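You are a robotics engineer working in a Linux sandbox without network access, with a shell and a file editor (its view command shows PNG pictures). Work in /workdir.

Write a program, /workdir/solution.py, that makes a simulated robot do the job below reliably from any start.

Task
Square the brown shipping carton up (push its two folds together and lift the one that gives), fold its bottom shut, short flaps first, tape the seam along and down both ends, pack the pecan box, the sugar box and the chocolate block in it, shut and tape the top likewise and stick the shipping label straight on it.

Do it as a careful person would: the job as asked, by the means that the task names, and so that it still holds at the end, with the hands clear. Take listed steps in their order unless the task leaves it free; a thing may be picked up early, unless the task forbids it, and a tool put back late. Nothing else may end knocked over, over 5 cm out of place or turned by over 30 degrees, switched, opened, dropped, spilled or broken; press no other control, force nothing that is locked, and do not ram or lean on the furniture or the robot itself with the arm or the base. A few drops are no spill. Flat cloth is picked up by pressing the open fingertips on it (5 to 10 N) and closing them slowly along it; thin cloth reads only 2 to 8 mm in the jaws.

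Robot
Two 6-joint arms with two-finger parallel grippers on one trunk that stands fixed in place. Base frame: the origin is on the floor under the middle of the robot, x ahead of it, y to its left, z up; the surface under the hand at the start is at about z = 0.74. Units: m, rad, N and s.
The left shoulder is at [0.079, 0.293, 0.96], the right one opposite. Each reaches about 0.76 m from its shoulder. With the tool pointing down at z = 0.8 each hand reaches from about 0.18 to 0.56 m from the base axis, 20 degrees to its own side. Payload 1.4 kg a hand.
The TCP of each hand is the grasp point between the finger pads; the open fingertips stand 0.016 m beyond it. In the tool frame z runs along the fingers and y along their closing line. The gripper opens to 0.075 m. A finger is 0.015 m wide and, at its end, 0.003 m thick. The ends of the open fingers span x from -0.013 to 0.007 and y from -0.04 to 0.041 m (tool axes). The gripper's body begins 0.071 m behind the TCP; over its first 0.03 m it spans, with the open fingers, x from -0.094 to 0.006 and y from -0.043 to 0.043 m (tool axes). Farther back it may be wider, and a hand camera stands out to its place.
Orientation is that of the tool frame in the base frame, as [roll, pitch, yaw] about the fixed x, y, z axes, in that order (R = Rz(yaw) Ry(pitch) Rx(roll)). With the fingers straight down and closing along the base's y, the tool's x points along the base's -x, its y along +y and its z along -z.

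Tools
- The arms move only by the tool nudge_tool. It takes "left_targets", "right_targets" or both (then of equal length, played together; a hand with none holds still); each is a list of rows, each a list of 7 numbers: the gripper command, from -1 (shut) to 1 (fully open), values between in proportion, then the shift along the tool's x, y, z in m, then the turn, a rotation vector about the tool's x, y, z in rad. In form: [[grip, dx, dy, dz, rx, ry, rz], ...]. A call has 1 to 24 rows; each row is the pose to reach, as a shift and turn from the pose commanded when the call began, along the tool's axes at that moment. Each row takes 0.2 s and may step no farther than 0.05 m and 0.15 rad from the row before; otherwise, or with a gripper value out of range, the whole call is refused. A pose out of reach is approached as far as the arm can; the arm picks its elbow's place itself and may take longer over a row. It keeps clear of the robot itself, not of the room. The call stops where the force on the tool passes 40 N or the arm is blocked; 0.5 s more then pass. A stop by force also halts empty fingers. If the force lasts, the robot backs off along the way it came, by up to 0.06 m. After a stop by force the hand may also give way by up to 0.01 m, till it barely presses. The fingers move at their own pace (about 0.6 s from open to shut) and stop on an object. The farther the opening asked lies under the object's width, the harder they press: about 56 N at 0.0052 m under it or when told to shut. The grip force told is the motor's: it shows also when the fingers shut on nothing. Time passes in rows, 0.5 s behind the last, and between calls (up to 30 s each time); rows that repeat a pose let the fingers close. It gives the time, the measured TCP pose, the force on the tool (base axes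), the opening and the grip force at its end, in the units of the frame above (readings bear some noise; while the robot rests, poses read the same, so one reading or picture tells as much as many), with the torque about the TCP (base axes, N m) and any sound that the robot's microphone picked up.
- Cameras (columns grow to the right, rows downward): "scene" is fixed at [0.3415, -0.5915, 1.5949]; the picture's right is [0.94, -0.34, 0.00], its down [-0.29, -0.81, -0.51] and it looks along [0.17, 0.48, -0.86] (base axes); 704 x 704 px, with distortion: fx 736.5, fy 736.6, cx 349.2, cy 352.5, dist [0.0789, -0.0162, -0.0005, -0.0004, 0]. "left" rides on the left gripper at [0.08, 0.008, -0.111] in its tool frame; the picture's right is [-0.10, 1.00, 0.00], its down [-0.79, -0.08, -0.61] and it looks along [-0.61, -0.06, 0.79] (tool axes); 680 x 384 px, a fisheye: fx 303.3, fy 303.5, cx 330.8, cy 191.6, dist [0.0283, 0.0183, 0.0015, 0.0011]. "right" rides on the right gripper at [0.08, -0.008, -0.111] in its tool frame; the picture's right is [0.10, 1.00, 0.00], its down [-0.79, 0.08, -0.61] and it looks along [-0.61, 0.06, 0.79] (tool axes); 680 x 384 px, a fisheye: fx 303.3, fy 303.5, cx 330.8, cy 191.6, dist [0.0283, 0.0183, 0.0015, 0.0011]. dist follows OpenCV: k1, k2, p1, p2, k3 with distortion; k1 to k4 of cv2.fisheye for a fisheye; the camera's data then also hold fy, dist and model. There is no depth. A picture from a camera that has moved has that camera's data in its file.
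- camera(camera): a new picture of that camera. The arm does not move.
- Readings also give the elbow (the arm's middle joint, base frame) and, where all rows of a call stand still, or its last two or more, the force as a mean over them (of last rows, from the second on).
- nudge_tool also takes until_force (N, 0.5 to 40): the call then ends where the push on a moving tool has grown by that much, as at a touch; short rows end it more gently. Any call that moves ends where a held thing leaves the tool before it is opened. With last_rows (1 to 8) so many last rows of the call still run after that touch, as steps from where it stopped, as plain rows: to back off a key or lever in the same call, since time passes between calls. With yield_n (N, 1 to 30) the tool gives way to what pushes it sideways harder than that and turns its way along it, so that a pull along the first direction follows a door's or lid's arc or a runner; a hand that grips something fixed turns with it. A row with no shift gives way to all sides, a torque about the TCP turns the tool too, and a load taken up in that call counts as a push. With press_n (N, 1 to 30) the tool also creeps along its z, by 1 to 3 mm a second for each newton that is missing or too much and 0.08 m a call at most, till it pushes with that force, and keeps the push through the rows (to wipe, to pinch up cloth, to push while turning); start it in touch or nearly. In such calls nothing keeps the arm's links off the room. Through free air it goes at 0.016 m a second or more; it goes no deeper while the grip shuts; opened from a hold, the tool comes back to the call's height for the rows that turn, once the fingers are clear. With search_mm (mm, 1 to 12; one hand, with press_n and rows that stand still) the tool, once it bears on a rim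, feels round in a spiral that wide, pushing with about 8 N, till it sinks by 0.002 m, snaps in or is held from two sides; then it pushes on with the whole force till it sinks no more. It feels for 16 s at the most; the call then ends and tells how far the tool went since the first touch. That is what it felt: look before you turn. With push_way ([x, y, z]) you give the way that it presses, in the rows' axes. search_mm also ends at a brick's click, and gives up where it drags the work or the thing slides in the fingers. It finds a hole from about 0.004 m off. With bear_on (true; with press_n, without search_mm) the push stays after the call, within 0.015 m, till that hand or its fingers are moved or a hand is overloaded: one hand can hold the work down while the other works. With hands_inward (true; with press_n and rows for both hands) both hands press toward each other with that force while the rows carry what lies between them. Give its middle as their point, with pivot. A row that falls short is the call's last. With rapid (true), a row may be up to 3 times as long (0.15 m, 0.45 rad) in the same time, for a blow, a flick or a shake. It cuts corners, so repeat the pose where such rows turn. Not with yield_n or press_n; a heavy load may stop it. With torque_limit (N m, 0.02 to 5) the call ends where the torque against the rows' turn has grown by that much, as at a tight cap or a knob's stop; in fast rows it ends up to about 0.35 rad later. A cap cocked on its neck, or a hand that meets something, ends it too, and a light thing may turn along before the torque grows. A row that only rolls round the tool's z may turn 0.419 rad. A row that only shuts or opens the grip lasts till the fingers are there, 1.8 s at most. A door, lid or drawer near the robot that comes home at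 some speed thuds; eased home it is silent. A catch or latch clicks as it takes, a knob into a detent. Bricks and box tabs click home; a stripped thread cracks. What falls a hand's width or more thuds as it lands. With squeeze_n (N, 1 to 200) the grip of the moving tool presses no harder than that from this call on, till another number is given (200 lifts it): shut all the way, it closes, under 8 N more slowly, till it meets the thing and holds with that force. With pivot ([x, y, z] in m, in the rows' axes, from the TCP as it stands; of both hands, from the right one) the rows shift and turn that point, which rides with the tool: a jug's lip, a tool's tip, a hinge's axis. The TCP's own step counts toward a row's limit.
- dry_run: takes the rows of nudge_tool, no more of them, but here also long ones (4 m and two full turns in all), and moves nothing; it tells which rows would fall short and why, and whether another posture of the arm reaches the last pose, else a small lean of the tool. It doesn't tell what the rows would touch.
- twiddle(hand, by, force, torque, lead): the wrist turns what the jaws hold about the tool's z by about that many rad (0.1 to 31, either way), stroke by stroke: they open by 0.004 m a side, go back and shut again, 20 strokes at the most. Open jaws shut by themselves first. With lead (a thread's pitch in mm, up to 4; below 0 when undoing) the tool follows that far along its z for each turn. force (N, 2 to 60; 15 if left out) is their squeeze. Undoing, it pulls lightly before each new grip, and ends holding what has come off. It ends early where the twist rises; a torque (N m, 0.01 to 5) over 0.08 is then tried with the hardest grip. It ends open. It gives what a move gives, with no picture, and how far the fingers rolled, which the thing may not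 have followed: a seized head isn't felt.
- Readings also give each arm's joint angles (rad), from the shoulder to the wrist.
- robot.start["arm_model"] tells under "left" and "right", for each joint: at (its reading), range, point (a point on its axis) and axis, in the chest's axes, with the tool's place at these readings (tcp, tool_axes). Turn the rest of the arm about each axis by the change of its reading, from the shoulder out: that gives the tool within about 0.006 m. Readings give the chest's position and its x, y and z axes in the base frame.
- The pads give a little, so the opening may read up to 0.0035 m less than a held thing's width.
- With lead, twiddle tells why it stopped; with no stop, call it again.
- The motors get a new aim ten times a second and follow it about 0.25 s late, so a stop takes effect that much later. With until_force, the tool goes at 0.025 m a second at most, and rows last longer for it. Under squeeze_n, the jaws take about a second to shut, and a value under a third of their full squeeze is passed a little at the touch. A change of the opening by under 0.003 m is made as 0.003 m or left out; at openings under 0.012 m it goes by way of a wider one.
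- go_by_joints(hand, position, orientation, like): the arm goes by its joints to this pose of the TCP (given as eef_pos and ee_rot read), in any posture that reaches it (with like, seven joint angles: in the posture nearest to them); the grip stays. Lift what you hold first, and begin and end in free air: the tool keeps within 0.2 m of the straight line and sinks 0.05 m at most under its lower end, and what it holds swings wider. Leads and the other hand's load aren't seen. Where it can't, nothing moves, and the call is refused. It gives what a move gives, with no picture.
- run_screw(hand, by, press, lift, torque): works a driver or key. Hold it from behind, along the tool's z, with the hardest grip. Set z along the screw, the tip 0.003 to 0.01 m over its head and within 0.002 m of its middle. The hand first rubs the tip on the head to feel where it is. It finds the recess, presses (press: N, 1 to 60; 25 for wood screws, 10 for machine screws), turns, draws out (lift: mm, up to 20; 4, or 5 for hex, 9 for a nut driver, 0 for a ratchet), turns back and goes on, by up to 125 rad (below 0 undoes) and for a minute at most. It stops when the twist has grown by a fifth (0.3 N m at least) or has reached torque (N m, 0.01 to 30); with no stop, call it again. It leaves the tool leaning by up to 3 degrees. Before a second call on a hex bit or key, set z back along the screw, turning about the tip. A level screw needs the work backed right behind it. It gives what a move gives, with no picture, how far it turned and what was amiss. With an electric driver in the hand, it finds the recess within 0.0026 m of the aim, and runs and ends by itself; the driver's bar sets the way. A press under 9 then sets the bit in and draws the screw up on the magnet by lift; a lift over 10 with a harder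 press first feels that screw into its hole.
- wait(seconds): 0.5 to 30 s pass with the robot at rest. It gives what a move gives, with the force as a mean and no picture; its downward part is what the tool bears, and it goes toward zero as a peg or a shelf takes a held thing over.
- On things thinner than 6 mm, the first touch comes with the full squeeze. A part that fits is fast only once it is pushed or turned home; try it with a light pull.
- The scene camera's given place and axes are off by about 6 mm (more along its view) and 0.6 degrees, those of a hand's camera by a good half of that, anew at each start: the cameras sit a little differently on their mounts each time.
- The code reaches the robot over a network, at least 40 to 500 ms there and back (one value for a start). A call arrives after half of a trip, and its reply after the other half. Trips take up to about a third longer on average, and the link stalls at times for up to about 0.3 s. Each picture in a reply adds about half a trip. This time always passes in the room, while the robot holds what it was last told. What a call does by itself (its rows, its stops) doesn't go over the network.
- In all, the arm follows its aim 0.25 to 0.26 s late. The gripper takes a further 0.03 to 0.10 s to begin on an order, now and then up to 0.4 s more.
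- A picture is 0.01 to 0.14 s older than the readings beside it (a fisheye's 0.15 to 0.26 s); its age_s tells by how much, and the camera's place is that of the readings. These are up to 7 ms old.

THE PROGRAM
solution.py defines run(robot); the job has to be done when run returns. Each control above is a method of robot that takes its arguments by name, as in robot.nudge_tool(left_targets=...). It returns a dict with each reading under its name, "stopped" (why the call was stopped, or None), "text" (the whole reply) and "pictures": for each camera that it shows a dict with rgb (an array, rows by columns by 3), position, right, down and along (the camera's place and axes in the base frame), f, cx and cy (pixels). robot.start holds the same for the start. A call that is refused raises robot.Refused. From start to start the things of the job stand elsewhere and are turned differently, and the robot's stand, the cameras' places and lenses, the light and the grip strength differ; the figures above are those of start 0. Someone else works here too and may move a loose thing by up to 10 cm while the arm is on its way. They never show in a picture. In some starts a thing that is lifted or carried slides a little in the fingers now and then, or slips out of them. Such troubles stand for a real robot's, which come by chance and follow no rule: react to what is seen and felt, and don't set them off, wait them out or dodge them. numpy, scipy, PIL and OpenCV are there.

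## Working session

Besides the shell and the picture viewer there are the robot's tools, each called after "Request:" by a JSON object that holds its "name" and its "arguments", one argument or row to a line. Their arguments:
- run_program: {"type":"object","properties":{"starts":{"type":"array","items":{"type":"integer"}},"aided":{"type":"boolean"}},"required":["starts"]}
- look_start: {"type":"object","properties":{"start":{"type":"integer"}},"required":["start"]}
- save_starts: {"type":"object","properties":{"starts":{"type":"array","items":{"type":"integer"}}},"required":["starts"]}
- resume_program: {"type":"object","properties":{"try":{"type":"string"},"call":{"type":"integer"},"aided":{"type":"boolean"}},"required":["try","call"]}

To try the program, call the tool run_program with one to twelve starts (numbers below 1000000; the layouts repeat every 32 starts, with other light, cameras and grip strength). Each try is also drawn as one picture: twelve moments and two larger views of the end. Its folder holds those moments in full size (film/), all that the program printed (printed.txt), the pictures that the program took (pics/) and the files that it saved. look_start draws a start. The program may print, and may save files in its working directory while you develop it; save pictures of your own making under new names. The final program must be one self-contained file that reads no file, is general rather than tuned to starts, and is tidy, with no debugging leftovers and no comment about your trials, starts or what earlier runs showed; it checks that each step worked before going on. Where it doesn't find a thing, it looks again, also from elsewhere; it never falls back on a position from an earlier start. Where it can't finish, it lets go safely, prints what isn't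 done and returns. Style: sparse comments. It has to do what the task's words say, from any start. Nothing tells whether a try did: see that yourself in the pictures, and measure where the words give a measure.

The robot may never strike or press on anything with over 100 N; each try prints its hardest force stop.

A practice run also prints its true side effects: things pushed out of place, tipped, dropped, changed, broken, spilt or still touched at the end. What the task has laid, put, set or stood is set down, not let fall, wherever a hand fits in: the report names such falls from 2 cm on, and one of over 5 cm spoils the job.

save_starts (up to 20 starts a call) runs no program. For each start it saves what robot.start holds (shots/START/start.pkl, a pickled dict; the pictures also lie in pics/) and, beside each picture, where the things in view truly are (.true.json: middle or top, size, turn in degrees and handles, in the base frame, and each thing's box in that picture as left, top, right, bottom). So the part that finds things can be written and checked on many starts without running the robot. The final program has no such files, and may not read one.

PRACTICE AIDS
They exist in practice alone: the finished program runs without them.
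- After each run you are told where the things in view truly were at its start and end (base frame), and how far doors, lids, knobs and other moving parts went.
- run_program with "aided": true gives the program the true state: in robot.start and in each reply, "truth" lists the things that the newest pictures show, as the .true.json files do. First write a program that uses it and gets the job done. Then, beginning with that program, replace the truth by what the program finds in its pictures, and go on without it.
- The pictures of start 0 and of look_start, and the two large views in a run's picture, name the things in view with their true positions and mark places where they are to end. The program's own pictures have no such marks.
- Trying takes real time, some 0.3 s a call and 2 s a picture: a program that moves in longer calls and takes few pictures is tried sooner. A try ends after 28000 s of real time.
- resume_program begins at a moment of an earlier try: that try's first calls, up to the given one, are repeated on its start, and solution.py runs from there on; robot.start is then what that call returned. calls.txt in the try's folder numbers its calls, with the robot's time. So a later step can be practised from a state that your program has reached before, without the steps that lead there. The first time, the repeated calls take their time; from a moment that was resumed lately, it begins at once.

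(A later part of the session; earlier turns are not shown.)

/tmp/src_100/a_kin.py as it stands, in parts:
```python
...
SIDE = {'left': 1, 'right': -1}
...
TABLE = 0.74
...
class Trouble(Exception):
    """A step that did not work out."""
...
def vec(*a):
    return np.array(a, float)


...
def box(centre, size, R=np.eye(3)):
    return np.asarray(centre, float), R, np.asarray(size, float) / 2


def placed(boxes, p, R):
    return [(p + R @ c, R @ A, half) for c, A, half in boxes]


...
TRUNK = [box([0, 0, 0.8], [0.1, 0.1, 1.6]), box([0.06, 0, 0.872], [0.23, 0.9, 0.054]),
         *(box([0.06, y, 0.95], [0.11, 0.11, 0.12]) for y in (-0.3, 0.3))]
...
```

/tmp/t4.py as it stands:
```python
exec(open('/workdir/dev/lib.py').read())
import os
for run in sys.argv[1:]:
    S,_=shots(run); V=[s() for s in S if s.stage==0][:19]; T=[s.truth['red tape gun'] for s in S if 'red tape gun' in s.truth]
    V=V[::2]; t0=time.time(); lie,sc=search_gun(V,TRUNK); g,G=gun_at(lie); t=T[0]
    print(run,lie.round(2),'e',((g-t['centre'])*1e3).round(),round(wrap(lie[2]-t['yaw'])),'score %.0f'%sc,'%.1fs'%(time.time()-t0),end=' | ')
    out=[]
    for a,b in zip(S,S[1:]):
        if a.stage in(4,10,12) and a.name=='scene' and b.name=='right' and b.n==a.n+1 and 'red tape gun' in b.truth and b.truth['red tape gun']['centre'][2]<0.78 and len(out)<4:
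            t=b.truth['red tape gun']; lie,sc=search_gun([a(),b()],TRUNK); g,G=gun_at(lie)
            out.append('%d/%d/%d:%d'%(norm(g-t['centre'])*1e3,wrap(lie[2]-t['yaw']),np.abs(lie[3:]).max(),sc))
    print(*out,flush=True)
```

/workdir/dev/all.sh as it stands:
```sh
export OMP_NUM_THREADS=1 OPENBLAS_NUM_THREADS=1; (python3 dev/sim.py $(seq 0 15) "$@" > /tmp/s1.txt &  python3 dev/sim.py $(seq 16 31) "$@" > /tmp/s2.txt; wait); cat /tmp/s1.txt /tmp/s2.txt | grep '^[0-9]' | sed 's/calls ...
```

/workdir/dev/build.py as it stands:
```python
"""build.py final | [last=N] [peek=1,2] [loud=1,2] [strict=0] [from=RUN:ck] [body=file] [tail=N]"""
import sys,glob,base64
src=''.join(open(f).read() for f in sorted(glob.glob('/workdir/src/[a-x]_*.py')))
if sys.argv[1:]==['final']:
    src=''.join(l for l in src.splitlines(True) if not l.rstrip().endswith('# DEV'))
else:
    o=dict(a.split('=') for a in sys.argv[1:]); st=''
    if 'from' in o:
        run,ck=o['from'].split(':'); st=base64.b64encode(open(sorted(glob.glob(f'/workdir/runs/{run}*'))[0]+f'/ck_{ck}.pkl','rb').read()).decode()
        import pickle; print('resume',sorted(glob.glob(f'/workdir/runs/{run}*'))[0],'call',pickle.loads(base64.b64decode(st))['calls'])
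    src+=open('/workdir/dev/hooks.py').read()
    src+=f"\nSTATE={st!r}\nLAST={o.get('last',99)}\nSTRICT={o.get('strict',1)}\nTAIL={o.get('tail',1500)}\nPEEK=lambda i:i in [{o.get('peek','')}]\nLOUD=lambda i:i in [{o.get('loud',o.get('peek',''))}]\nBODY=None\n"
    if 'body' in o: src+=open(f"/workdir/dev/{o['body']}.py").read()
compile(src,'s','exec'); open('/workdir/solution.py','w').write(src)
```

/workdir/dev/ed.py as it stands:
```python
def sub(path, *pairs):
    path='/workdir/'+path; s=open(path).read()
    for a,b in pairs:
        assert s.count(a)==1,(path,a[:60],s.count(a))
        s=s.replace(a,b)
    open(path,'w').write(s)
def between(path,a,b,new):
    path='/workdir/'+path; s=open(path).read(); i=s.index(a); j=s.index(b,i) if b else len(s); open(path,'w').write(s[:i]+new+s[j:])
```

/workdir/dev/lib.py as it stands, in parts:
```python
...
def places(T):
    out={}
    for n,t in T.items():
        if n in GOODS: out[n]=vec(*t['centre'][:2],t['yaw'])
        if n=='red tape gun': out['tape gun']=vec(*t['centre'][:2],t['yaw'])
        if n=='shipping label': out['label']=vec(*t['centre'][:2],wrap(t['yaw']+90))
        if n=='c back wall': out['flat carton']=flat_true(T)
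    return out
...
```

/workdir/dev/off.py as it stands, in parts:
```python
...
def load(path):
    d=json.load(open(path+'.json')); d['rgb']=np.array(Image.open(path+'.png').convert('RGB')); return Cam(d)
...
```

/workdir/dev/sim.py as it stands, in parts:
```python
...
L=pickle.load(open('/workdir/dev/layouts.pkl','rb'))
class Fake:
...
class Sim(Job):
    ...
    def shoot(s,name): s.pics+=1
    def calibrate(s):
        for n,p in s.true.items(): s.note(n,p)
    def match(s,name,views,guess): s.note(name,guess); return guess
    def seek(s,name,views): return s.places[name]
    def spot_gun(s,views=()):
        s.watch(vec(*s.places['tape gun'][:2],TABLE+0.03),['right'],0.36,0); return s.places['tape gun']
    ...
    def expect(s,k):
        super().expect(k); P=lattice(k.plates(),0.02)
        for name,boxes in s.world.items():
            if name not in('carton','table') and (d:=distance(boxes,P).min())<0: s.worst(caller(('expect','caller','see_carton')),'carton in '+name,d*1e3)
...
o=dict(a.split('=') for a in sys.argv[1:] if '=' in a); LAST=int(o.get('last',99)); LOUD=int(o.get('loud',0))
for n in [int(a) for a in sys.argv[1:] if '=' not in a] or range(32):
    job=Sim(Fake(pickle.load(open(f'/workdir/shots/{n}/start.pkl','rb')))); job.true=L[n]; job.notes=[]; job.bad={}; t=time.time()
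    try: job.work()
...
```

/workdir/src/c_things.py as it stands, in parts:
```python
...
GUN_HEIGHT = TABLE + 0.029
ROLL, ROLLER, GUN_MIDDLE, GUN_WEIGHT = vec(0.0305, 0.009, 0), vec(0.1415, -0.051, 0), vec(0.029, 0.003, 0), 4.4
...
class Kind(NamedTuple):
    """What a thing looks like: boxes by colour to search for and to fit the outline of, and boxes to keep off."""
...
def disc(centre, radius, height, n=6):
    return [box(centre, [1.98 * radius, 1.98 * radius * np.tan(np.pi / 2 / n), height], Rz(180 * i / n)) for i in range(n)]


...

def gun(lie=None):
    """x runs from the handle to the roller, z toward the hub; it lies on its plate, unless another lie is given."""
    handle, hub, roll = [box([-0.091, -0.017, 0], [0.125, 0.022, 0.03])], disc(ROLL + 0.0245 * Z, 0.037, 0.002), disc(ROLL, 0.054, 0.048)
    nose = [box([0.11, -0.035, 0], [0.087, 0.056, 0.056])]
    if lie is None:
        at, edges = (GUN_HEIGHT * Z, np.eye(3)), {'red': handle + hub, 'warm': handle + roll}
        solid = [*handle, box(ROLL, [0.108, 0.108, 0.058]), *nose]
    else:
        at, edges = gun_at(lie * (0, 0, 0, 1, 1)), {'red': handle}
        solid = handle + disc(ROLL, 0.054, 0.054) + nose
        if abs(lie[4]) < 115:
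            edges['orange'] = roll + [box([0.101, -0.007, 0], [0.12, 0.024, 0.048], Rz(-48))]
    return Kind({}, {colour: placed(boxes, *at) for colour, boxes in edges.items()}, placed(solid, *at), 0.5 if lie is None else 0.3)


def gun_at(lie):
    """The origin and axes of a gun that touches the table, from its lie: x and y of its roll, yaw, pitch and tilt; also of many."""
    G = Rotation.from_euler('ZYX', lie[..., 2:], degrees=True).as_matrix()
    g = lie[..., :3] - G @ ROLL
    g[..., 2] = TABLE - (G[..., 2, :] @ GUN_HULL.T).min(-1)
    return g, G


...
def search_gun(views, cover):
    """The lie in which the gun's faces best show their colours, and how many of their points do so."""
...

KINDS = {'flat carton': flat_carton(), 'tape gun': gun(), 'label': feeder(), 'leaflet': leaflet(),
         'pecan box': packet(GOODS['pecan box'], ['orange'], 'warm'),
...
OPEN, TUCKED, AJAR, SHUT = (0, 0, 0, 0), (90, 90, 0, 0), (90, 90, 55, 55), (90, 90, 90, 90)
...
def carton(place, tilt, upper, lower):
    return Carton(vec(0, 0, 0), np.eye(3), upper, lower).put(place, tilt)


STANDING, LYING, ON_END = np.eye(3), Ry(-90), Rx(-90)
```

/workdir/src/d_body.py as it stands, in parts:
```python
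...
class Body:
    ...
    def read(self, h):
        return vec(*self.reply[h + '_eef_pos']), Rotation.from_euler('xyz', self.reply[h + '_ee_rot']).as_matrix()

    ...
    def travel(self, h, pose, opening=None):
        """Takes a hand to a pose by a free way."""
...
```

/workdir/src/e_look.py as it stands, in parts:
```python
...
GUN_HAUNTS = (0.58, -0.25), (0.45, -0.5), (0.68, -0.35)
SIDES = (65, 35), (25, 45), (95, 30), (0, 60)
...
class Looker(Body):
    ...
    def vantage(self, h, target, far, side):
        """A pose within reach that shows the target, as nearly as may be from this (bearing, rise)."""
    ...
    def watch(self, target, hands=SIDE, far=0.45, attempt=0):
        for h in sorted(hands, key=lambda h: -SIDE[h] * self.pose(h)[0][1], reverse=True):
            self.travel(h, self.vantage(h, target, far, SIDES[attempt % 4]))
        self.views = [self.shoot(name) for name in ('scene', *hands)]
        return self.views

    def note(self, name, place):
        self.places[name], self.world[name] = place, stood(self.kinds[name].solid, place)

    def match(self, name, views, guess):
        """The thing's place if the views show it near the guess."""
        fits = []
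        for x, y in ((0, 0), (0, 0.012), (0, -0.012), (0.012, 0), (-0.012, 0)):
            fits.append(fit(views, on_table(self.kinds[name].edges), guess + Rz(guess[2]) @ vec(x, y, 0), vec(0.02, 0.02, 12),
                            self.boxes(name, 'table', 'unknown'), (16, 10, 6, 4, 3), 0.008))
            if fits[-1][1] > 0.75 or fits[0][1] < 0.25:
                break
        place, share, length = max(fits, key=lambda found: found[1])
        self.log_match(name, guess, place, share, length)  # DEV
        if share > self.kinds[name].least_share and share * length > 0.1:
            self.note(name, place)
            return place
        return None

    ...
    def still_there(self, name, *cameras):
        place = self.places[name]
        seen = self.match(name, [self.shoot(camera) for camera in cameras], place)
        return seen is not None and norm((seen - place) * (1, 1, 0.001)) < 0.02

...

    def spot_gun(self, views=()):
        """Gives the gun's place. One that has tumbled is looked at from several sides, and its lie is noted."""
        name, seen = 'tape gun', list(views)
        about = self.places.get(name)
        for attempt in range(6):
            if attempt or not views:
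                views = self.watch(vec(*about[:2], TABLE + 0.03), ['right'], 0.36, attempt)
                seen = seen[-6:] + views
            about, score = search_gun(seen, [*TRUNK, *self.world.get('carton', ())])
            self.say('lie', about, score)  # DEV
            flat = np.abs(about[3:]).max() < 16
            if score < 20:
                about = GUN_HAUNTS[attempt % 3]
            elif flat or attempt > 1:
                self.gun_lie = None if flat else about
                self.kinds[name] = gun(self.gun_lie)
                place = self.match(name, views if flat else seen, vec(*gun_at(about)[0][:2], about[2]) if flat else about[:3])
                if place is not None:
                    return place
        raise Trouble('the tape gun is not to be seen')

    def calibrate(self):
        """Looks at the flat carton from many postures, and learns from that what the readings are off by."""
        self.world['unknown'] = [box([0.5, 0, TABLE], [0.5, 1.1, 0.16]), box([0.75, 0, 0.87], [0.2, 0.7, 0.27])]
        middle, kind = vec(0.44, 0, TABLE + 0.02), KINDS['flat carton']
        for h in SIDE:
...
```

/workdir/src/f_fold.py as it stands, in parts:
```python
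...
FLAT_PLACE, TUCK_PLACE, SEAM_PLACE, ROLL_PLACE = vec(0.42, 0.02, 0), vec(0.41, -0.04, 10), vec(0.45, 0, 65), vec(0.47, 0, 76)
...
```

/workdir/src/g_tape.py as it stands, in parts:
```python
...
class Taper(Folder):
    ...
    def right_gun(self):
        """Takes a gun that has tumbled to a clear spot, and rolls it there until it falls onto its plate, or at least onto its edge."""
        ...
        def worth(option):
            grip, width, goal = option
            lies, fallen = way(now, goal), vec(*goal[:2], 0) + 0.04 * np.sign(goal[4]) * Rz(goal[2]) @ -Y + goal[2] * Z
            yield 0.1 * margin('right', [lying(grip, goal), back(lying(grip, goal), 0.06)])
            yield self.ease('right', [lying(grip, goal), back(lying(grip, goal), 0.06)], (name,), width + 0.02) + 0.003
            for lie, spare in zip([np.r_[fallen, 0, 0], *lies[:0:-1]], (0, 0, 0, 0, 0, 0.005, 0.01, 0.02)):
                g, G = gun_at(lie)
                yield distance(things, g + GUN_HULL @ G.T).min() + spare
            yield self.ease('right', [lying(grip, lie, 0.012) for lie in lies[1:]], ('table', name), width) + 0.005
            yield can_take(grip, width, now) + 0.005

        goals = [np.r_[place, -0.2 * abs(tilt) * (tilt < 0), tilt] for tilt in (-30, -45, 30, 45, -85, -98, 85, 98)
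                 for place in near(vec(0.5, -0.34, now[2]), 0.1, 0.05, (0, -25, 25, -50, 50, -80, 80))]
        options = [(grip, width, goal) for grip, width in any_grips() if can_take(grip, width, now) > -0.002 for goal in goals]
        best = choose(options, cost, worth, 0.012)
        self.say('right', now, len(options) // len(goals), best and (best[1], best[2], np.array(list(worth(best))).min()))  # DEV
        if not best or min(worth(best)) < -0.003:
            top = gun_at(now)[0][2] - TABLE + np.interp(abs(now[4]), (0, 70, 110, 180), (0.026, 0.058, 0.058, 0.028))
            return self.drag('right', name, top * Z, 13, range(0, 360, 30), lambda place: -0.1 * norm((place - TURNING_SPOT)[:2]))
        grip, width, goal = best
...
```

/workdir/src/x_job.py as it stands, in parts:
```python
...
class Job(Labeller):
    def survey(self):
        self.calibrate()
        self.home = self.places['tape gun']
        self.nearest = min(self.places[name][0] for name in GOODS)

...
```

```bash
cd /workdir; for s in 1 14; do grep -E "saw tape|right|gripped|drag|shift|STOP|stopped" runs/102_start$s/printed.txt | awk -F'[# ]' '$2>66 && $2<150' | cut -c1-200 | sed 's/np.float64//; s/  */ /g' | head -22; done; cat runs/101_start*/printed.txt | grep "saw tape gu" | awk '{print $(NF-1)}' | sort -n | awk '{a[NR]=$1} END {for(i=1;i<=20;i++) printf "%s ", a[int(NR*i/20)]; print NR}'
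```

```text
#78 saw tape gu (524 -174 -169) e(-45 -9 -2) 0.67 3.2
#78 right [ 0.524 -0.174 -169.062 -23.306 -90.204] 1 (0.052, array([ 0.5 , -0.44 , -169.062, -6. , -30. ]), (0.006659405497844614))
#81 saw tape gu (525 -176 -167) e(-44 -11 0) 0.43 0.7
#86 gripped tape gun 0.0543 l(342 261 974) F[0 0 0] f[1 0 0] r(520 -176 822) F[ 0 0 -1] f[0 0 1]
#95 saw tape gu (513 -412 -157) e(-15 -3 1) 0.50 2.7
#98 saw tape gu (514 -411 -159) e(-14 -2 -1) 0.63 2.2
#101 saw tape gu (513 -413 -158) e(-15 -4 0) 0.53 2.3
#101 shift [ 0.513 -0.413 -158.193] [ 0.522 -0.431 60. ] [False, False, False, True] 0.061 9
#104 saw tape gu (514 -410 -161) e(-14 -1 -3) 0.44 0.9
#107 saw tape gu (513 -411 -158) e(-15 -2 0) 0.53 2.2
#107 shift [ 0.513 -0.411 -158.171] [ 0.522 -0.461 60. ] [False, False, False, True] 0.061 9
#109 saw tape gu (512 -408 -162) e(-16 1 -4) 0.46 0.8
#112 saw tape gu (513 -411 -158) e(-15 -2 0) 0.52 2.2
#112 shift [ 0.513 -0.411 -158.246] [ 0.522 -0.461 60. ] [False, False, False, True] 0.061 9
#114 saw tape gu (512 -409 -161) e(-16 0 -3) 0.45 0.8
#117 saw tape gu (513 -411 -158) e(-15 -2 0) 0.53 2.2
#117 shift [ 0.513 -0.411 -158.159] [ 0.522 -0.461 60. ] [False, False, False, True] 0.061 9
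#119 saw tape gu (514 -409 -161) e(-14 0 -3) 0.43 0.9
#122 saw tape gu (513 -411 -158) e(-15 -2 0) 0.55 2.1
#122 shift [ 0.513 -0.411 -158.332] [ 0.522 -0.461 60. ] [False, False, False, True] 0.061 9
#124 saw tape gu (514 -408 -161) e(-14 1 -3) 0.44 0.9
#127 saw tape gu (513 -411 -158) e(-15 -2 0) 0.53 2.2
#79 saw tape gu (609 -163 139) e(-29 25 -2) 0.55 3.7
#79 right [ 0.609 -0.163 139.177 -20.874 -89.815] 2 (0.022, array([ 0.45 , -0.29 , 139.177, -6. , -30. ]), (0.014041268738190758))
#81 off right 10
#83 saw tape gu (601 -159 136) e(-37 29 -5) 0.35 0.4
#88 gripped tape gun 0.0000 l(338 261 973) F[0 0 0] f[0 1 1] r(685 -215 793) F[ 0 0 -1] f[-1 0 1]
#100 saw tape gu (618 -161 154) e(-34 18 0) 0.60 3.7
#100 right [ 0.618 -0.161 153.518 -21.448 -89.609] 1 (0.022, array([ 0.45 , -0.29 , 153.518, -6. , -30. ]), (0.020508356066227324))
#101 off right 8
#103 saw tape gu (607 -161 155) e(-45 18 1) 0.30 0.5
#112 saw tape gu (618 -161 153) e(-34 18 -1) 0.60 3.6
#112 right [ 0.618 -0.161 153.383 -21.255 -89.62 ] 1 (0.022, array([ 0.45 , -0.29 , 153.383, -6. , -30. ]), (0.02072523918917876))
#113 off right 8
#115 saw tape gu (606 -161 155) e(-46 18 1) 0.28 0.5
#124 saw tape gu (618 -162 153) e(-34 17 -1) 0.59 3.6
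#124 right [ 0.618 -0.162 153.337 -20.989 -90.259] 1 (0.022, array([ 0.45 , -0.29 , 153.337, -6. , -30. ]), (0.020799641838379446))
#125 off right 10
#127 saw tape gu (603 -163 156) e(-49 16 2) 0.23 0.5
#136 saw tape gu (618 -161 153) e(-34 18 -1) 0.61 3.6
#136 right [ 0.618 -0.161 153.346 -21.591 -88.482] 1 (0.022, array([ 0.45 , -0.29 , 153.346, -6. , -30. ]), (0.02078497857923466))
#138 saw tape gu (607 -161 155) e(-45 18 1) 0.36 0.5
#143 gripped tape gun 0.0221 l(338 261 973) F[0 0 0] f[ 0 0 -1] r(703 -190 783) F[ 1 1 -1] f[ 3 -2 0]
0.00 0.00 0.00 0.00 0.00 0.06 0.10 0.14 0.23 0.27 0.31 0.35 0.47 0.75 0.80 0.82 0.87 0.90 0.92 0.96 320
```

```bash
cd /workdir; cat > /tmp/e5.py <<'EOF'
exec(open('/workdir/dev/ed.py').read())
between('src/c_things.py','def gun(lie=None)','def gun_at','''def gun(lie=None):
    """x runs from the handle to the roller, z toward the hub; it lies on its plate, unless another lie is given."""
    handle, hub, roll = [box([-0.091, -0.017, 0], [0.125, 0.022, 0.03])], disc(ROLL + 0.0245 * Z, 0.037, 0.002), disc(ROLL, 0.054, 0.048)
    nose, flat = [box([0.11, -0.035, 0], [0.087, 0.056, 0.056])], (GUN_HEIGHT * Z, np.eye(3))
    if lie is not None:
        return Kind({}, {}, placed(handle + disc(ROLL, 0.054, 0.054) + nose, *gun_at(lie * (0, 0, 0, 1, 1))))
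    return Kind({}, {'red': placed(handle + hub, *flat), 'warm': placed(handle + roll, *flat)},
                placed([*handle, box(ROLL, [0.108, 0.108, 0.058]), *nose], *flat), 0.35)


''')
between('src/e_look.py','    def spot_gun','    def calibrate','''    def spot_gun(self, views=()):
        """Gives the gun's place. One that may have tumbled is looked at from several sides, and its lie is noted."""
        name, seen, lie = 'tape gun', list(views), self.places.get('tape gun')
        for attempt in range(7):
            if attempt or not views:
                with suppress(Trouble):
                    self.travel('right', self.vantage('right', vec(*lie[:2], TABLE + 0.03), 0.36, SIDES[attempt % 4]))
                seen = seen[-6:] + [self.shoot('scene'), self.shoot('right')]
            lie, score = search_gun(seen, [*TRUNK, *self.world.get('carton', ())])
            self.say('lie', lie, score)  # DEV
            sure, tilt = attempt > 1 and score > 30, np.abs(lie[3:]).max()
            if score < 12:
                lie = GUN_HAUNTS[attempt % 3]
            elif sure and tilt > 10:
                self.gun_lie, self.kinds[name] = lie, gun(lie)
                self.note(name, lie[:3])
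                return lie[:3]
            elif tilt < 16:
                self.gun_lie, self.kinds[name] = None, gun()
                place = self.match(name, seen, vec(*gun_at(lie)[0][:2], lie[2]), 0 if sure else 0.65)
                if place is not None:
                    return place
        raise Trouble('the tape gun is not to be seen')

''')
sub('src/e_look.py',
("    def match(self, name, views, guess):", "    def match(self, name, views, guess, least_share=0.0):"),
("share > self.kinds[name].least_share and", "share > max(least_share, self.kinds[name].least_share) and"),
("""        place = self.places[name]
        seen = self.match(name, [self.shoot(camera) for camera in cameras], place)
""", """        place = self.places[name]
        seen = self.match(name, [self.shoot(camera) for camera in cameras], place) if self.kinds[name].edges else place
"""))
sub('src/g_tape.py',
("(0, 0, 0, 0, 0, 0.005, 0.01, 0.02)", "(-0.02, 0, 0, 0, 0, 0.005, 0.01, 0.02)"),
("for tilt in (-30, -45, 30, 45, -85, -98, 85, 98)", "for tilt in (0, -30, -45, 30, 45, -85, -98, 85, 98)"))
sub('dev/sim.py', ("def match(s,name,views,guess):", "def match(s,name,views,guess,*a):"))
EOF
python3 /tmp/e5.py; cat > /tmp/t6.py <<'EOF'
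import sys; A=sys.argv[1:]; sys.argv=['x','0','last=-1']
src=open('/workdir/dev/sim.py').read(); exec(src[:src.index('for n in [int(a)')])
LOUD=0
class S2(Sim):
    def say(s,*a,**k):
        if a[0]=='right': s.best=a[3]
    def drag(s,*a):
        super().drag(*a); s.dragged=True
cases=[(x,y,yaw,p,t) for p,t in ((-21,-90),(0,180),(-7,90)) for yaw,(x,y) in zip((120,150,180,-150,-120,60,0),((0.62,-0.2),(0.65,-0.33),(0.58,-0.2),(0.6,-0.3),(0.6,-0.25),(0.55,-0.35),(0.55,-0.3)))]
for i,lie in list(enumerate(cases))[int(A[0])::2]:
    n=(5*i)%32
    job=S2(Fake(pickle.load(open(f'/workdir/shots/{n}/start.pkl','rb')))); job.true=L[n]; job.notes=[]; job.bad={}; job.stage=4
    job.survey(); del job.world['flat carton']; job.expect(carton(SEAM_PLACE,STANDING,AJAR,SHUT))
    job.watch(job.carton.c,SIDE)
    lie=vec(*lie); t=time.time(); out=[]; first=lie.copy()
    for step in range(5):
        job.gun_lie=lie; job.kinds['tape gun']=gun(lie); job.note('tape gun',lie[:3]); job.dragged=False
        try: job.spot_gun(); job.right_gun()
        except Exception as e: out.append(repr(e)[:60]); break
        if job.dragged: lie=np.r_[job.places['tape gun'],lie[3:]]; out.append('drag(%.2f %.2f)'%tuple(lie[:2])); continue
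        g=job.best[1]; out.append('w%d y%d t%d'%(job.best[0]*1e3,g[2],g[4]))
        if abs(g[4])<60: out.append('FLAT'); break
        lie=np.r_[g[:3],(-21,-90) if g[4]<0 else (-7,90)]
    print(first[2:],*out,'%.0fs'%(time.time()-t),'; '.join('%s %d'%x for x in job.bad.items() if x[1]<=-3 and 'tape gun' not in x[0]),flush=True)
EOF
export OMP_NUM_THREADS=1; python3 /tmp/t6.py 0 > /tmp/o1.txt 2>&1 & python3 /tmp/t6.py 1 > /tmp/o2.txt 2>&1; wait; cat /tmp/o1.txt /tmp/o2.txt | cut -c1-250 | sort -k4
```

```text
[ 60. -21. -90.] w52 y-20 t-30 FLAT 3s 
[  0. -21. -90.] w52 y-50 t-30 FLAT 1s 
[  0.   0. 180.] w22 y0 t98 w30 y80 t30 FLAT 3s 
[ 60.   0. 180.] w22 y110 t98 w52 y135 t30 FLAT 7s 
[ 0. -7. 90.] w30 y80 t30 FLAT 1s 
[180.   0. 180.] drag(0.46 -0.27) w22 y155 t98 w52 y105 t30 FLAT 5s 
[-150.    0.  180.] drag(0.46 -0.30) w22 y-200 t98 w52 y-250 t30 FLAT 5s 
[-150.   -7.   90.] drag(0.46 -0.30) w52 y-200 t30 FLAT 2s 
[-120.    0.  180.] drag(0.48 -0.32) w22 y-200 t98 w52 y-200 t30 FLAT 5s 
[-120.  -21.  -90.] drag(0.48 -0.32) w52 y-145 t-30 FLAT 2s 
[-120.   -7.   90.] drag(0.48 -0.32) w52 y-200 t30 FLAT 2s 
[120.   0. 180.] drag(0.50 -0.27) w22 y145 t98 w52 y95 t45 FLAT 16s [4]drag r sugar box -3
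[120. -21. -90.] drag(0.50 -0.27) w52 y170 t-45 FLAT 3s 
[-150.  -21.  -90.] drag(0.50 -0.30) w52 y-125 t-45 FLAT 2s 
[150. -21. -90.] drag(0.51 -0.33) w22 y150 t0 FLAT 1s 
[150.  -7.  90.] drag(0.51 -0.33) w52 y125 t30 FLAT 2s 
[120.  -7.  90.] w22 y120 t98 w52 y95 t30 FLAT 3s 
[180.  -7.  90.] w52 y100 t45 FLAT 2s 
[60. -7. 90.] w52 y140 t30 FLAT 2s 
[150.   0. 180.] w52 y150 t-85 w22 y125 t0 FLAT 13s 
[180. -21. -90.] w52 y260 t-45 FLAT 1s 
```

```bash
cd /workdir; export OMP_NUM_THREADS=1; python3 dev/sim.py 0 9 | cut -c1-300 & python3 dev/sim.py 4 20 | cut -c1-300; wait; python3 /tmp/t4.py 101_start22 101_start46 | cut -c1-200; rm -rf /tmp/src_103; cp -r src /tmp/src_103; python3 dev/build.py peek=99 loud=99 strict=10 tail=400
```

```text
4 calls 387 rows 2640 pics 145 16s [1]square carton in sugar box -3; [1]part_walls r tape gun -2; [1]handling carton in sugar box -1
20 calls 384 rows 2639 pics 142 11s [8]drag l chocolate block -5
0 calls 379 rows 2588 pics 139 13s 
9 calls 379 rows 2570 pics 139 17s 
101_start22 [  0.61  -0.49 -10.58  -0.27   1.47] e [-6. -4.  1.] 0 score 207 3.4s | 12/-2/1:86 16/4/0:36 11/1/0:33 18/4/0:35
101_start46 [ 0.54 -0.19 13.83 -0.77 -1.04] e [10.  8.  0.] -1 score 250 3.2s | 14/-2/24:15 103/41/144:6 74/21/94:13 4/1/3:29
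```

Request:
{"name": "run_program", "arguments": {
  "starts": [64,68,72,73,76,77,80,81,82,83,84,85],
  "aided": false
}}

```text
start 64: the program ran to its end; ended at 1172 s after 611 calls; force stops 0; side effects: none; picture: runs/103_start64/film.png
truly, at the start (base frame, m): brown shipping carton middle [0.506, -0.044, 0.742], turned -66.0 degrees; pecan box middle [0.476, 0.215, 0.762], turned -82.0 degrees; brown shipping carton inside top [0.461, -0.064, 0.823], turned -66.0 degrees; sugar box middle [0.34, -0.37, 0.762], turned -104.0 degrees; chocolate block middle [0.361, 0.226, 0.753], turned -29.0 degrees; shipping label middle [0.593, 0.241, 0.815], turned -57.0 degrees; brown shipping carton front bottom flap middle [0.418, -0.083, 0.742], turned to 0.0 degrees (shut 90.0, open 0.0); brown shipping carton left bottom flap middle [0.41, -0.054, 0.748], turned to 0.0 degrees (shut 90.0, open 0.0); brown shipping carton back bottom flap middle [0.483, -0.229, 0.751], turned to 0.0 degrees (shut 90.0, open 0.0); brown shipping carton right bottom flap middle [0.499, -0.255, 0.745], turned to -0.0 degrees (shut 90.0, open 0.0); brown shipping carton left wall middle [0.494, -0.016, 0.748], turned to 2.0 degrees (shut 90.0, open 0.0); brown shipping carton back wall middle [0.571, -0.19, 0.751], turned to 178.0 degrees (shut 90.0, open 0.0); brown shipping carton right wall middle [0.584, -0.217, 0.745], turned to 2.0 degrees (shut 90.0, open 0.0); brown shipping carton left top flap middle [0.579, 0.021, 0.748], turned to 0.0 degrees (shut 90.0, open 0.0); brown shipping carton front top flap middle [0.594, -0.004, 0.742], turned to 0.0 degrees (shut 90.0, open 0.0); brown shipping carton back top flap middle [0.659, -0.151, 0.751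], turned to 0.0 degrees (shut 90.0, open 0.0)
truly, at the end (base frame, m): brown shipping carton middle [0.398, -0.069, 0.797], turned 154.0 degrees; shipping label middle [0.417, -0.025, 0.855], turned -117.0 degrees; red tape gun middle [0.542, -0.412, 0.769], turned 1.0 degrees; brown shipping carton back top flap middle [0.447, 0.044, 0.853], turned to 90.0 degrees (shut 90.0, open 0.0); brown shipping carton back wall middle [0.465, 0.08, 0.797], turned to 92.4 degrees (shut 90.0, open 0.0); brown shipping carton front top flap middle [0.416, -0.033, 0.853], turned to 90.1 degrees (shut 90.0, open 0.0); brown shipping carton left top flap middle [0.495, -0.027, 0.849], turned to 89.9 degrees (shut 90.0, open 0.0); label feeder middle [0.615, 0.255, 0.777], turned -57.0 degrees; brown shipping carton left wall middle [0.532, -0.044, 0.797], turned to 87.6 degrees (shut 90.0, open 0.0)
truly, parts that move: brown shipping carton front bottom flap turns from 90 (shut) to 0 (open) degrees: 0 at the start, -0.5 to 90.4 on the way, 90 at the end; brown shipping carton left bottom flap turns from 90 (shut) to 0 (open) degrees: 0 at the start, 0 to 148.1 on the way, 89.7 at the end; brown shipping carton back bottom flap turns from 90 (shut) to 0 (open) degrees: 0 at the start, -20.3 to 90.3 on the way, 90 at the end; brown shipping carton right bottom flap turns from 90 (shut) to 0 (open) degrees: -0 at the start, -0 to 149.2 on the way, 89.7 at the end; brown shipping carton left wall turns from 90 (shut) to 0 (open) degrees: 2 at the start, 2 to 135 on the way, 87.6 at the end; brown shipping carton back wall turns from 90 (shut) to 0 (open) degrees: 178 at the start, 45 to 178 on the way, 92.4 at the end; brown shipping carton right wall turns from 90 (shut) to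 0 (open) degrees: 2 at the start, 2 to 135 on the way, 87.6 at the end; brown shipping carton left top flap turns from 90 (shut) to 0 (open) degrees: 0 at the start, -1.5 to 147.9 on the way, 89.9 at the end
False, False, False] 0.018 9
#600 saw tape gu (524 -381 77) e 0.76 0.9
#603 gripped tape gun 0.0218 l(324 203 984) F[0 0 0] f[-1  0  0] r(527 -451 759) F[ 0  0 -1] f[0 0 1]
#611 lie [ 0.574 -0.419  0.506 -0.087  1.879] 48.961
#611 saw tape gu (547 -429 -1) e 0.78 1.2
                                                                                                                                                                                                                                                                                                                                                                                                                                                                                                                                                                                                                                                                                                                                                                                                                                                                                                                                                                                                                                                                                                                                                                                                                                                                                                                                                                                                                                                                                                                                                                                                                                                                                                                                                                                                                                                                                                                                                                                                   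                                                                                                                                                                                                                               
[0]
[1]
[2]
[3]
[4]
[5]
[6]
[7]
[8]
[9]
[10]
[11]
[12]
calls 611 time 1171 real 3019

start 68: the program ran to its end; ended at 1035 s after 637 calls; force stops 0; side effects: none; picture: runs/103_start68/film.png
truly, at the start (base frame, m): brown shipping carton middle [0.425, 0.05, 0.742], turned -90.0 degrees; pecan box middle [0.403, 0.26, 0.762], turned -87.0 degrees; brown shipping carton inside top [0.375, 0.05, 0.823], turned -90.0 degrees; sugar box middle [0.315, -0.3, 0.762], turned -92.0 degrees; chocolate block middle [0.273, 0.247, 0.753], turned 129.0 degrees; shipping label middle [0.518, 0.26, 0.815], turned -90.0 degrees; brown shipping carton back bottom flap middle [0.329, -0.11, 0.751], turned to 0.0 degrees (shut 90.0, open 0.0); brown shipping carton front bottom flap middle [0.329, 0.05, 0.742], turned to 0.0 degrees (shut 90.0, open 0.0); brown shipping carton left bottom flap middle [0.333, 0.08, 0.748], turned to 0.0 degrees (shut 90.0, open 0.0); brown shipping carton back wall middle [0.425, -0.11, 0.751], turned to 178.0 degrees (shut 90.0, open 0.0); brown shipping carton left wall middle [0.425, 0.08, 0.748], turned to 2.0 degrees (shut 90.0, open 0.0); brown shipping carton back top flap middle [0.521, -0.11, 0.751], turned to 0.0 degrees (shut 90.0, open 0.0); brown shipping carton front top flap middle [0.521, 0.05, 0.742], turned to 0.0 degrees (shut 90.0, open 0.0); brown shipping carton left top flap middle [0.517, 0.08, 0.748], turned to 0.0 degrees (shut 90.0, open 0.0); label feeder middle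 [0.544, 0.26, 0.777], turned -90.0 degrees; red tape gun middle [0.489, -0.366, 0.769], turned 10.0 degrees
truly, at the end (base frame, m): brown shipping carton middle [0.414, -0.079, 0.797], turned 153.0 degrees; shipping label middle [0.429, -0.04, 0.855], turned -117.0 degrees; brown shipping carton right top flap middle [0.385, 0.029, 0.849], turned to 89.8 degrees (shut 90.0, open 0.0); red tape gun middle [0.491, -0.366, 0.769], turned 10.0 degrees; brown shipping carton right wall middle [0.348, 0.046, 0.797], turned to 87.6 degrees (shut 90.0, open 0.0); brown shipping carton back top flap middle [0.463, 0.033, 0.853], turned to 90.0 degrees (shut 90.0, open 0.0); brown shipping carton back wall middle [0.482, 0.07, 0.797], turned to 92.4 degrees (shut 90.0, open 0.0); brown shipping carton front top flap middle [0.432, -0.043, 0.853], turned to 90.1 degrees (shut 90.0, open 0.0); label feeder middle [0.544, 0.26, 0.777], turned -90.0 degrees; brown shipping carton back bottom flap middle [0.463, 0.033, 0.742], turned to 90.0 degrees (shut 90.0, open 0.0); brown shipping carton left wall middle [0.548, -0.055, 0.797], turned to 87.6 degrees (shut 90.0, open 0.0)
truly, parts that move: brown shipping carton back bottom flap turns from 90 (shut) to 0 (open) degrees: 0 at the start, -19.2 to 90.3 on the way, 90 at the end; brown shipping carton front bottom flap turns from 90 (shut) to 0 (open) degrees: 0 at the start, -1.2 to 90.3 on the way, 90 at the end; brown shipping carton left bottom flap turns from 90 (shut) to 0 (open) degrees: 0 at the start, 0 to 146.4 on the way, 89.7 at the end; brown shipping carton back wall turns from 90 (shut) to 0 (open) degrees: 178 at the start, 45 to 178 on the way, 92.4 at the end; brown shipping carton left wall turns from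 90 (shut) to 0 (open) degrees: 2 at the start, 2 to 135 on the way, 87.6 at the end; brown shipping carton back top flap turns from 90 (shut) to 0 (open) degrees: 0 at the start, -0.5 to 90.3 on the way, 90 at the end; brown shipping carton front top flap turns from 90 (shut) to 0 (open) degrees: 0 at the start, -1.3 to 90.3 on the way, 90.1 at the end; brown shipping carton left top flap turns from 90 (shut) to 0 (open) degrees: 0 at the start, -1.4 to 146.7 on the way, 89.8 at the end
 False, False] 0.029 9
#625 saw tape gu (507 -387 76) e 0.79 0.9
#629 gripped tape gun 0.0218 l(323 202 986) F[ 0  0 -1] f[ 0 -1  0] r(508 -456 756) F[ 0  0 -1] f[ 3 -1  1]
#637 lie [ 0.511 -0.354  9.415 -0.011 -0.652] 51.602
#637 saw tape gu (485 -371 10) e 0.75 1.5
                                                                                                                                                                                                                                                                                                                                                                                                                                                                                                                                                                                                                                                                                                                                                                                                                                                                                                                                                                                                                                                                                                                                                                                                                                                                                                                                                                                                                                                                                                                                                                                                                                                                                                       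                                                                                                                                                                                                                                                                                                                                                                         
[0]
[1]
[2]
[3]
[4]
[5]
[6]
[7]
SLIP #357 2.0s r(279 -364 848)
FAIL pack: stopped in row 5 (right hand): the held thing left the tool; the commanded pose is now the measured one
[8]
[9]
[10]
[11]
[12]
calls 637 time 1034 real 2843

start 72: the program ran to its end; ended at 1015 s after 621 calls; force stops 0; side effects: none; picture: runs/103_start72/film.png
truly, at the start (base frame, m): brown shipping carton middle [0.495, 0.065, 0.742], turned -64.0 degrees; pecan box middle [0.423, 0.44, 0.762], turned -96.0 degrees; brown shipping carton inside top [0.45, 0.044, 0.823], turned -64.0 degrees; sugar box middle [0.407, -0.242, 0.762], turned -80.0 degrees; chocolate block middle [0.458, 0.279, 0.753], turned -103.0 degrees; shipping label middle [0.637, 0.336, 0.815], turned -81.0 degrees; brown shipping carton left bottom flap middle [0.398, 0.052, 0.748], turned to 0.0 degrees (shut 90.0, open 0.0); brown shipping carton front bottom flap middle [0.408, 0.023, 0.742], turned to 0.0 degrees (shut 90.0, open 0.0); brown shipping carton left wall middle [0.482, 0.092, 0.748], turned to 2.0 degrees (shut 90.0, open 0.0); brown shipping carton back bottom flap middle [0.477, -0.121, 0.751], turned to 0.0 degrees (shut 90.0, open 0.0); brown shipping carton right bottom flap middle [0.493, -0.146, 0.745], turned to -0.0 degrees (shut 90.0, open 0.0); brown shipping carton left top flap middle [0.565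, 0.132, 0.748], turned to 0.0 degrees (shut 90.0, open 0.0); brown shipping carton front top flap middle [0.582, 0.106, 0.742], turned to 0.0 degrees (shut 90.0, open 0.0); brown shipping carton back wall middle [0.564, -0.079, 0.751], turned to 178.0 degrees (shut 90.0, open 0.0); label feeder middle [0.662, 0.34, 0.777], turned -81.0 degrees; brown shipping carton right wall middle [0.577, -0.107, 0.745], turned to 2.0 degrees (shut 90.0, open 0.0)
truly, at the end (base frame, m): brown shipping carton middle [0.409, -0.077, 0.797], turned 152.0 degrees; shipping label middle [0.423, -0.038, 0.855], turned -117.0 degrees; red tape gun middle [0.59, -0.273, 0.769], turned 6.0 degrees; brown shipping carton right top flap middle [0.382, 0.031, 0.849], turned to 89.8 degrees (shut 90.0, open 0.0); brown shipping carton right wall middle [0.345, 0.049, 0.797], turned to 87.6 degrees (shut 90.0, open 0.0); brown shipping carton back top flap middle [0.46, 0.034, 0.853], turned to 90.0 degrees (shut 90.0, open 0.0); brown shipping carton back wall middle [0.479, 0.071, 0.797], turned to 92.4 degrees (shut 90.0, open 0.0); brown shipping carton front top flap middle [0.428, -0.041, 0.853], turned to 90.1 degrees (shut 90.0, open 0.0); brown shipping carton left top flap middle [0.506, -0.038, 0.849], turned to 90.1 degrees (shut 90.0, open 0.0); brown shipping carton left wall middle [0.543, -0.055, 0.797], turned to 87.6 degrees (shut 90.0, open 0.0); label feeder middle [0.662, 0.34, 0.777], turned -81.0 degrees
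truly, parts that move: brown shipping carton left bottom flap turns from 90 (shut) to 0 (open) degrees: 0 at the start, 0 to 150.3 on the way, 89.7 at the end; brown shipping carton front bottom flap turns from 90 (shut) to 0 (open) degrees: 0 at the start, -0.5 to 90.4 on the way, 90 at the end; brown shipping carton left wall turns from 90 (shut) to 0 (open) degrees: 2 at the start, 2 to 135 on the way, 87.6 at the end; brown shipping carton back bottom flap turns from 90 (shut) to 0 (open) degrees: 0 at the start, -18.2 to 90.3 on the way, 90 at the end; brown shipping carton right bottom flap turns from 90 (shut) to 0 (open) degrees: -0 at the start, -0 to 147.4 on the way, 89.7 at the end; brown shipping carton left top flap turns from 90 (shut) to 0 (open) degrees: 0 at the start, -1.6 to 148.7 on the way, 90.1 at the end; brown shipping carton front top flap turns from 90 (shut) to 0 (open) degrees: 0 at the start, -3 to 90.3 on the way, 90.1 at the end; brown shipping carton back wall turns from 90 (shut) to 0 (open) degrees: 178 at the start, 45 to 178 on the way, 92.4 at the end
, False, False] 0.036 9
#608 saw tape gu (540 -315 74) e 0.79 0.8
#613 gripped tape gun 0.0217 l(326 206 985) F[ 0  0 -1] f[ 0  0 -1] r(540 -384 756) F[ 0  0 -2] f[ 0 -1  0]
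#621 lie [ 0.621 -0.259  5.839 -0.043  0.761] 53.581
#621 saw tape gu (596 -269 6) e 0.77 1.4
                                                                                                                                                                                                                                                                                                                                                                                                                                                                                                                                                                                                                                                                                                                                                                                                                                                                                                                                                                                                                                                                                                                                                                                                                                                                                                                                                                                                                                                                                                                                                                                                                                                                                                                                                                                                                                                                                                                                                                                                                                                                                                                                                                                                                                  
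[0]
[1]
[2]
[3]
[4]
[5]
[6]
[7]
[8]
[9]
[10]
[11]
[12]
calls 621 time 1014 real 2834

start 73: the program ran to its end; ended at 1176 s after 707 calls; force stops 0; side effects: none; picture: runs/103_start73/film.png
truly, at the start (base frame, m): brown shipping carton middle [0.425, 0.0, 0.742], turned -90.0 degrees; pecan box middle [0.367, 0.239, 0.762], turned -77.0 degrees; brown shipping carton inside top [0.375, 0.0, 0.823], turned -90.0 degrees; sugar box middle [0.315, -0.35, 0.762], turned -92.0 degrees; chocolate block middle [0.267, 0.226, 0.753], turned 104.0 degrees; shipping label middle [0.518, 0.21, 0.815], turned -90.0 degrees; brown shipping carton back bottom flap middle [0.329, -0.16, 0.751], turned to 0.0 degrees (shut 90.0, open 0.0); brown shipping carton right bottom flap middle [0.333, -0.19, 0.745], turned to -0.0 degrees (shut 90.0, open 0.0); brown shipping carton front bottom flap middle [0.329, 0.0, 0.742], turned to 0.0 degrees (shut 90.0, open 0.0); brown shipping carton left bottom flap middle [0.333, 0.03, 0.748], turned to 0.0 degrees (shut 90.0, open 0.0); brown shipping carton back wall middle [0.425, -0.16, 0.751], turned to 178.0 degrees (shut 90.0, open 0.0); label feeder middle [0.544, 0.21, 0.777], turned -90.0 degrees; brown shipping carton left wall middle [0.425, 0.03, 0.748], turned to 2.0 degrees (shut 90.0, open 0.0); brown shipping carton right wall middle [0.425, -0.19, 0.745], turned to 2.0 degrees (shut 90.0, open 0.0); brown shipping carton left top flap middle [0.517, 0.03, 0.748], turned to 0.0 degrees (shut 90.0, open 0.0); brown shipping carton back top flap middle [0.521, -0.16, 0.751], turned to 0.0 degrees (shut 90.0, open 0.0)
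truly, at the end (base frame, m): brown shipping carton middle [0.404, -0.081, 0.797], turned 152.0 degrees; shipping label middle [0.423, -0.039, 0.855], turned -119.0 degrees; brown shipping carton right top flap middle [0.378, 0.028, 0.849], turned to 89.9 degrees (shut 90.0, open 0.0); red tape gun middle [0.489, -0.413, 0.769], turned 10.0 degrees; brown shipping carton right wall middle [0.341, 0.046, 0.797], turned to 87.6 degrees (shut 90.0, open 0.0); brown shipping carton back top flap middle [0.456, 0.031, 0.853], turned to 90.0 degrees (shut 90.0, open 0.0); brown shipping carton back wall middle [0.475, 0.067, 0.797], turned to 92.4 degrees (shut 90.0, open 0.0); brown shipping carton front top flap middle [0.423, -0.045, 0.853], turned to 90.2 degrees (shut 90.0, open 0.0); brown shipping carton right bottom flap middle [0.378, 0.028, 0.745], turned to 89.7 degrees (shut 90.0, open 0.0); label feeder middle [0.544, 0.21, 0.777], turned -90.0 degrees; brown shipping carton left top flap middle [0.502, -0.042, 0.848], turned to 92.2 degrees (shut 90.0, open 0.0); brown shipping carton left wall middle [0.539, -0.059, 0.797], turned to 87.6 degrees (shut 90.0, open 0.0)
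truly, parts that move: brown shipping carton back bottom flap turns from 90 (shut) to 0 (open) degrees: 0 at the start, -19.1 to 90.3 on the way, 90.1 at the end; brown shipping carton right bottom flap turns from 90 (shut) to 0 (open) degrees: -0 at the start, -0 to 150 on the way, 89.7 at the end; brown shipping carton front bottom flap turns from 90 (shut) to 0 (open) degrees: 0 at the start, -1.5 to 90.4 on the way, 90 at the end; brown shipping carton left bottom flap turns from 90 (shut) to 0 (open) degrees: 0 at the start, 0 to 147.6 on the way, 89.7 at the end; brown shipping carton back wall turns from 90 (shut) to 0 (open) degrees: 178 at the start, 45 to 178 on the way, 92.4 at the end; brown shipping carton left wall turns from 90 (shut) to 0 (open) degrees: 2 at the start, 2 to 135 on the way, 87.6 at the end; brown shipping carton right wall turns from 90 (shut) to 0 (open) degrees: 2 at the start, 2 to 135 on the way, 87.6 at the end; brown shipping carton left top flap turns from 90 (shut) to 0 (open) degrees: 0 at the start, -1.1 to 151.6 on the way, 92.2 at the end
False, False, False] 0.027 9
#694 saw tape gu (513 -386 75) e 0.80 1.0
#699 gripped tape gun 0.0218 l(334 202 984) F[0 0 0] f[1 0 0] r(514 -456 758) F[ 0  0 -1] f[-2  0  0]
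#707 lie [ 0.529 -0.393  9.637 -0.778  5.471] 40.006
#707 saw tape gu (505 -411 10) e 0.86 1.4
                                                                                                                                                                                                                                                                                                                                                                                                                                                                                                                                                                                                                                                                                                                                                                                                                                                                                                                                                                                                                                                                                                                                                                                                                                                                                                                                                                                                                                                                                                                                                                                                                                                                                                                                                                                                                                                                                                                                                                                                                              
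[0]
[1]
[2]
[3]
[4]
SLIP #213 7.1s r(563 -186 1179)
FAIL gun: stopped in row 14 (right hand): the held thing left the tool; the commanded pose is now the measured one
SLIP #311 8.1s r(586 -236 1151)
[5]
[6]
[7]
[8]
[9]
[10]
OFF l 16
OFF l 4
[11]
[12]
calls 707 time 1176 real 3185

start 76: the program ran to its end; ended at 1096 s after 608 calls; force stops 0; side effects: none; picture: runs/103_start76/film.png
truly, at the start (base frame, m): brown shipping carton middle [0.485, 0.027, 0.742], turned -103.0 degrees; pecan box middle [0.489, 0.34, 0.762], turned -67.0 degrees; brown shipping carton inside top [0.437, 0.039, 0.823], turned -103.0 degrees; sugar box middle [0.389, -0.291, 0.762], turned -112.0 degrees; chocolate block middle [0.384, 0.326, 0.753], turned 99.0 degrees; shipping label middle [0.629, 0.371, 0.815], turned -121.0 degrees; brown shipping carton left bottom flap middle [0.402, 0.078, 0.748], turned to 0.0 degrees (shut 90.0, open 0.0); brown shipping carton front bottom flap middle [0.391, 0.049, 0.742], turned to 0.0 degrees (shut 90.0, open 0.0); brown shipping carton right bottom flap middle [0.352, -0.137, 0.745], turned to -0.0 degrees (shut 90.0, open 0.0); brown shipping carton left wall middle [0.492, 0.057, 0.748], turned to 2.0 degrees (shut 90.0, open 0.0); brown shipping carton back bottom flap middle [0.355, -0.107, 0.751], turned to 0.0 degrees (shut 90.0, open 0.0); brown shipping carton back wall middle [0.449, -0.128, 0.751], turned to 178.0 degrees (shut 90.0, open 0.0); red tape gun middle [0.615, -0.309, 0.769], turned 7.0 degrees; brown shipping carton back top flap middle [0.543, -0.15, 0.751], turned to 0.0 degrees (shut 90.0, open 0.0); label feeder middle [0.652, 0.358, 0.777], turned -121.0 degrees; brown shipping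 carton left top flap middle [0.582, 0.036, 0.748], turned to 0.0 degrees (shut 90.0, open 0.0)
truly, at the end (base frame, m): brown shipping carton middle [0.42, -0.085, 0.797], turned 152.0 degrees; shipping label middle [0.438, -0.044, 0.855], turned -119.0 degrees; brown shipping carton right top flap middle [0.393, 0.024, 0.849], turned to 89.8 degrees (shut 90.0, open 0.0); red tape gun middle [0.613, -0.31, 0.769], turned 7.0 degrees; brown shipping carton right wall middle [0.357, 0.042, 0.797], turned to 87.6 degrees (shut 90.0, open 0.0); brown shipping carton back top flap middle [0.472, 0.027, 0.853], turned to 90.0 degrees (shut 90.0, open 0.0); brown shipping carton back wall middle [0.491, 0.063, 0.797], turned to 92.4 degrees (shut 90.0, open 0.0); brown shipping carton front top flap middle [0.439, -0.049, 0.853], turned to 90.1 degrees (shut 90.0, open 0.0); brown shipping carton back bottom flap middle [0.472, 0.027, 0.742], turned to 90.0 degrees (shut 90.0, open 0.0); brown shipping carton left top flap middle [0.518, -0.046, 0.849], turned to 89.8 degrees (shut 90.0, open 0.0); brown shipping carton front bottom flap middle [0.439, -0.049, 0.742], turned to 90.0 degrees (shut 90.0, open 0.0); brown shipping carton left wall middle [0.555, -0.063, 0.797], turned to 87.6 degrees (shut 90.0, open 0.0); label feeder middle [0.652, 0.358, 0.777], turned -121.0 degrees
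truly, parts that move: brown shipping carton left bottom flap turns from 90 (shut) to 0 (open) degrees: 0 at the start, 0 to 148.6 on the way, 89.7 at the end; brown shipping carton front bottom flap turns from 90 (shut) to 0 (open) degrees: 0 at the start, -1.5 to 90.3 on the way, 90 at the end; brown shipping carton right bottom flap turns from 90 (shut) to 0 (open) degrees: -0 at the start, -0 to 144 on the way, 89.7 at the end; brown shipping carton left wall turns from 90 (shut) to 0 (open) degrees: 2 at the start, 2 to 135 on the way, 87.6 at the end; brown shipping carton back bottom flap turns from 90 (shut) to 0 (open) degrees: 0 at the start, -18.6 to 90.3 on the way, 90 at the end; brown shipping carton back wall turns from 90 (shut) to 0 (open) degrees: 178 at the start, 45 to 178 on the way, 92.4 at the end; brown shipping carton back top flap turns from 90 (shut) to 0 (open) degrees: 0 at the start, 0 to 90.3 on the way, 90 at the end; brown shipping carton left top flap turns from 90 (shut) to 0 (open) degrees: 0 at the start, -1.7 to 144.3 on the way, 89.8 at the end
 False, False, False] 0.036 9
#596 saw tape gu (570 -320 59) e 0.78 0.9
#600 gripped tape gun 0.0220 l(330 199 984) F[0 0 0] f[-1 -1  0] r(551 -387 754) F[ 0  0 -1] f[0 0 2]
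#608 lie [ 0.636 -0.294  6.811 -0.515  0.262] 79.118
#608 saw tape gu (610 -310 7) e 0.80 2.8
                                                                                                                                                                                                                                                                                                                                                                                                                                                                                                                                                                                                                                                                                                                                                                                                                                                                                                                                                                                                                                                                                                                                                                                                                                                                                                                                                                                                                                                                                                                                                                                                                                                                                                                                                                                                                                                                                                                                                                                                                                                                                                                                                                                                                                  
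[0]
[1]
[2]
[3]
[4]
[5]
[6]
[7]
[8]
[9]
[10]
[11]
[12]
calls 608 time 1096 real 2919

start 77: the program ran to its end; ended at 1346 s after 891 calls; force stops 0; side effects: none; picture: runs/103_start77/film.png
truly, at the start (base frame, m): brown shipping carton middle [0.442, -0.057, 0.742], turned -105.0 degrees; pecan box middle [0.477, 0.201, 0.762], turned -85.0 degrees; brown shipping carton inside top [0.394, -0.044, 0.823], turned -105.0 degrees; sugar box middle [0.389, -0.401, 0.762], turned -75.0 degrees; chocolate block middle [0.381, 0.245, 0.753], turned 59.0 degrees; shipping label middle [0.593, 0.225, 0.815], turned -60.0 degrees; brown shipping carton back bottom flap middle [0.308, -0.186, 0.751], turned to 0.0 degrees (shut 90.0, open 0.0); brown shipping carton left bottom flap middle [0.361, -0.004, 0.748], turned to 0.0 degrees (shut 90.0, open 0.0); brown shipping carton back wall middle [0.401, -0.211, 0.751], turned to 178.0 degrees (shut 90.0, open 0.0); brown shipping carton front bottom flap middle [0.349, -0.032, 0.742], turned to 0.0 degrees (shut 90.0, open 0.0); brown shipping carton left wall middle [0.45, -0.028, 0.748], turned to 2.0 degrees (shut 90.0, open 0.0); label feeder middle [0.615, 0.238, 0.777], turned -60.0 degrees; brown shipping carton back top flap middle [0.494, -0.236, 0.751], turned to 0.0 degrees (shut 90.0, open 0.0); brown shipping carton front top flap middle [0.535, -0.082, 0.742], turned to 0.0 degrees (shut 90.0, open 0.0); brown shipping carton left top flap middle [0.539, -0.052, 0.748], turned to 0.0 degrees (shut 90.0, open 0.0)
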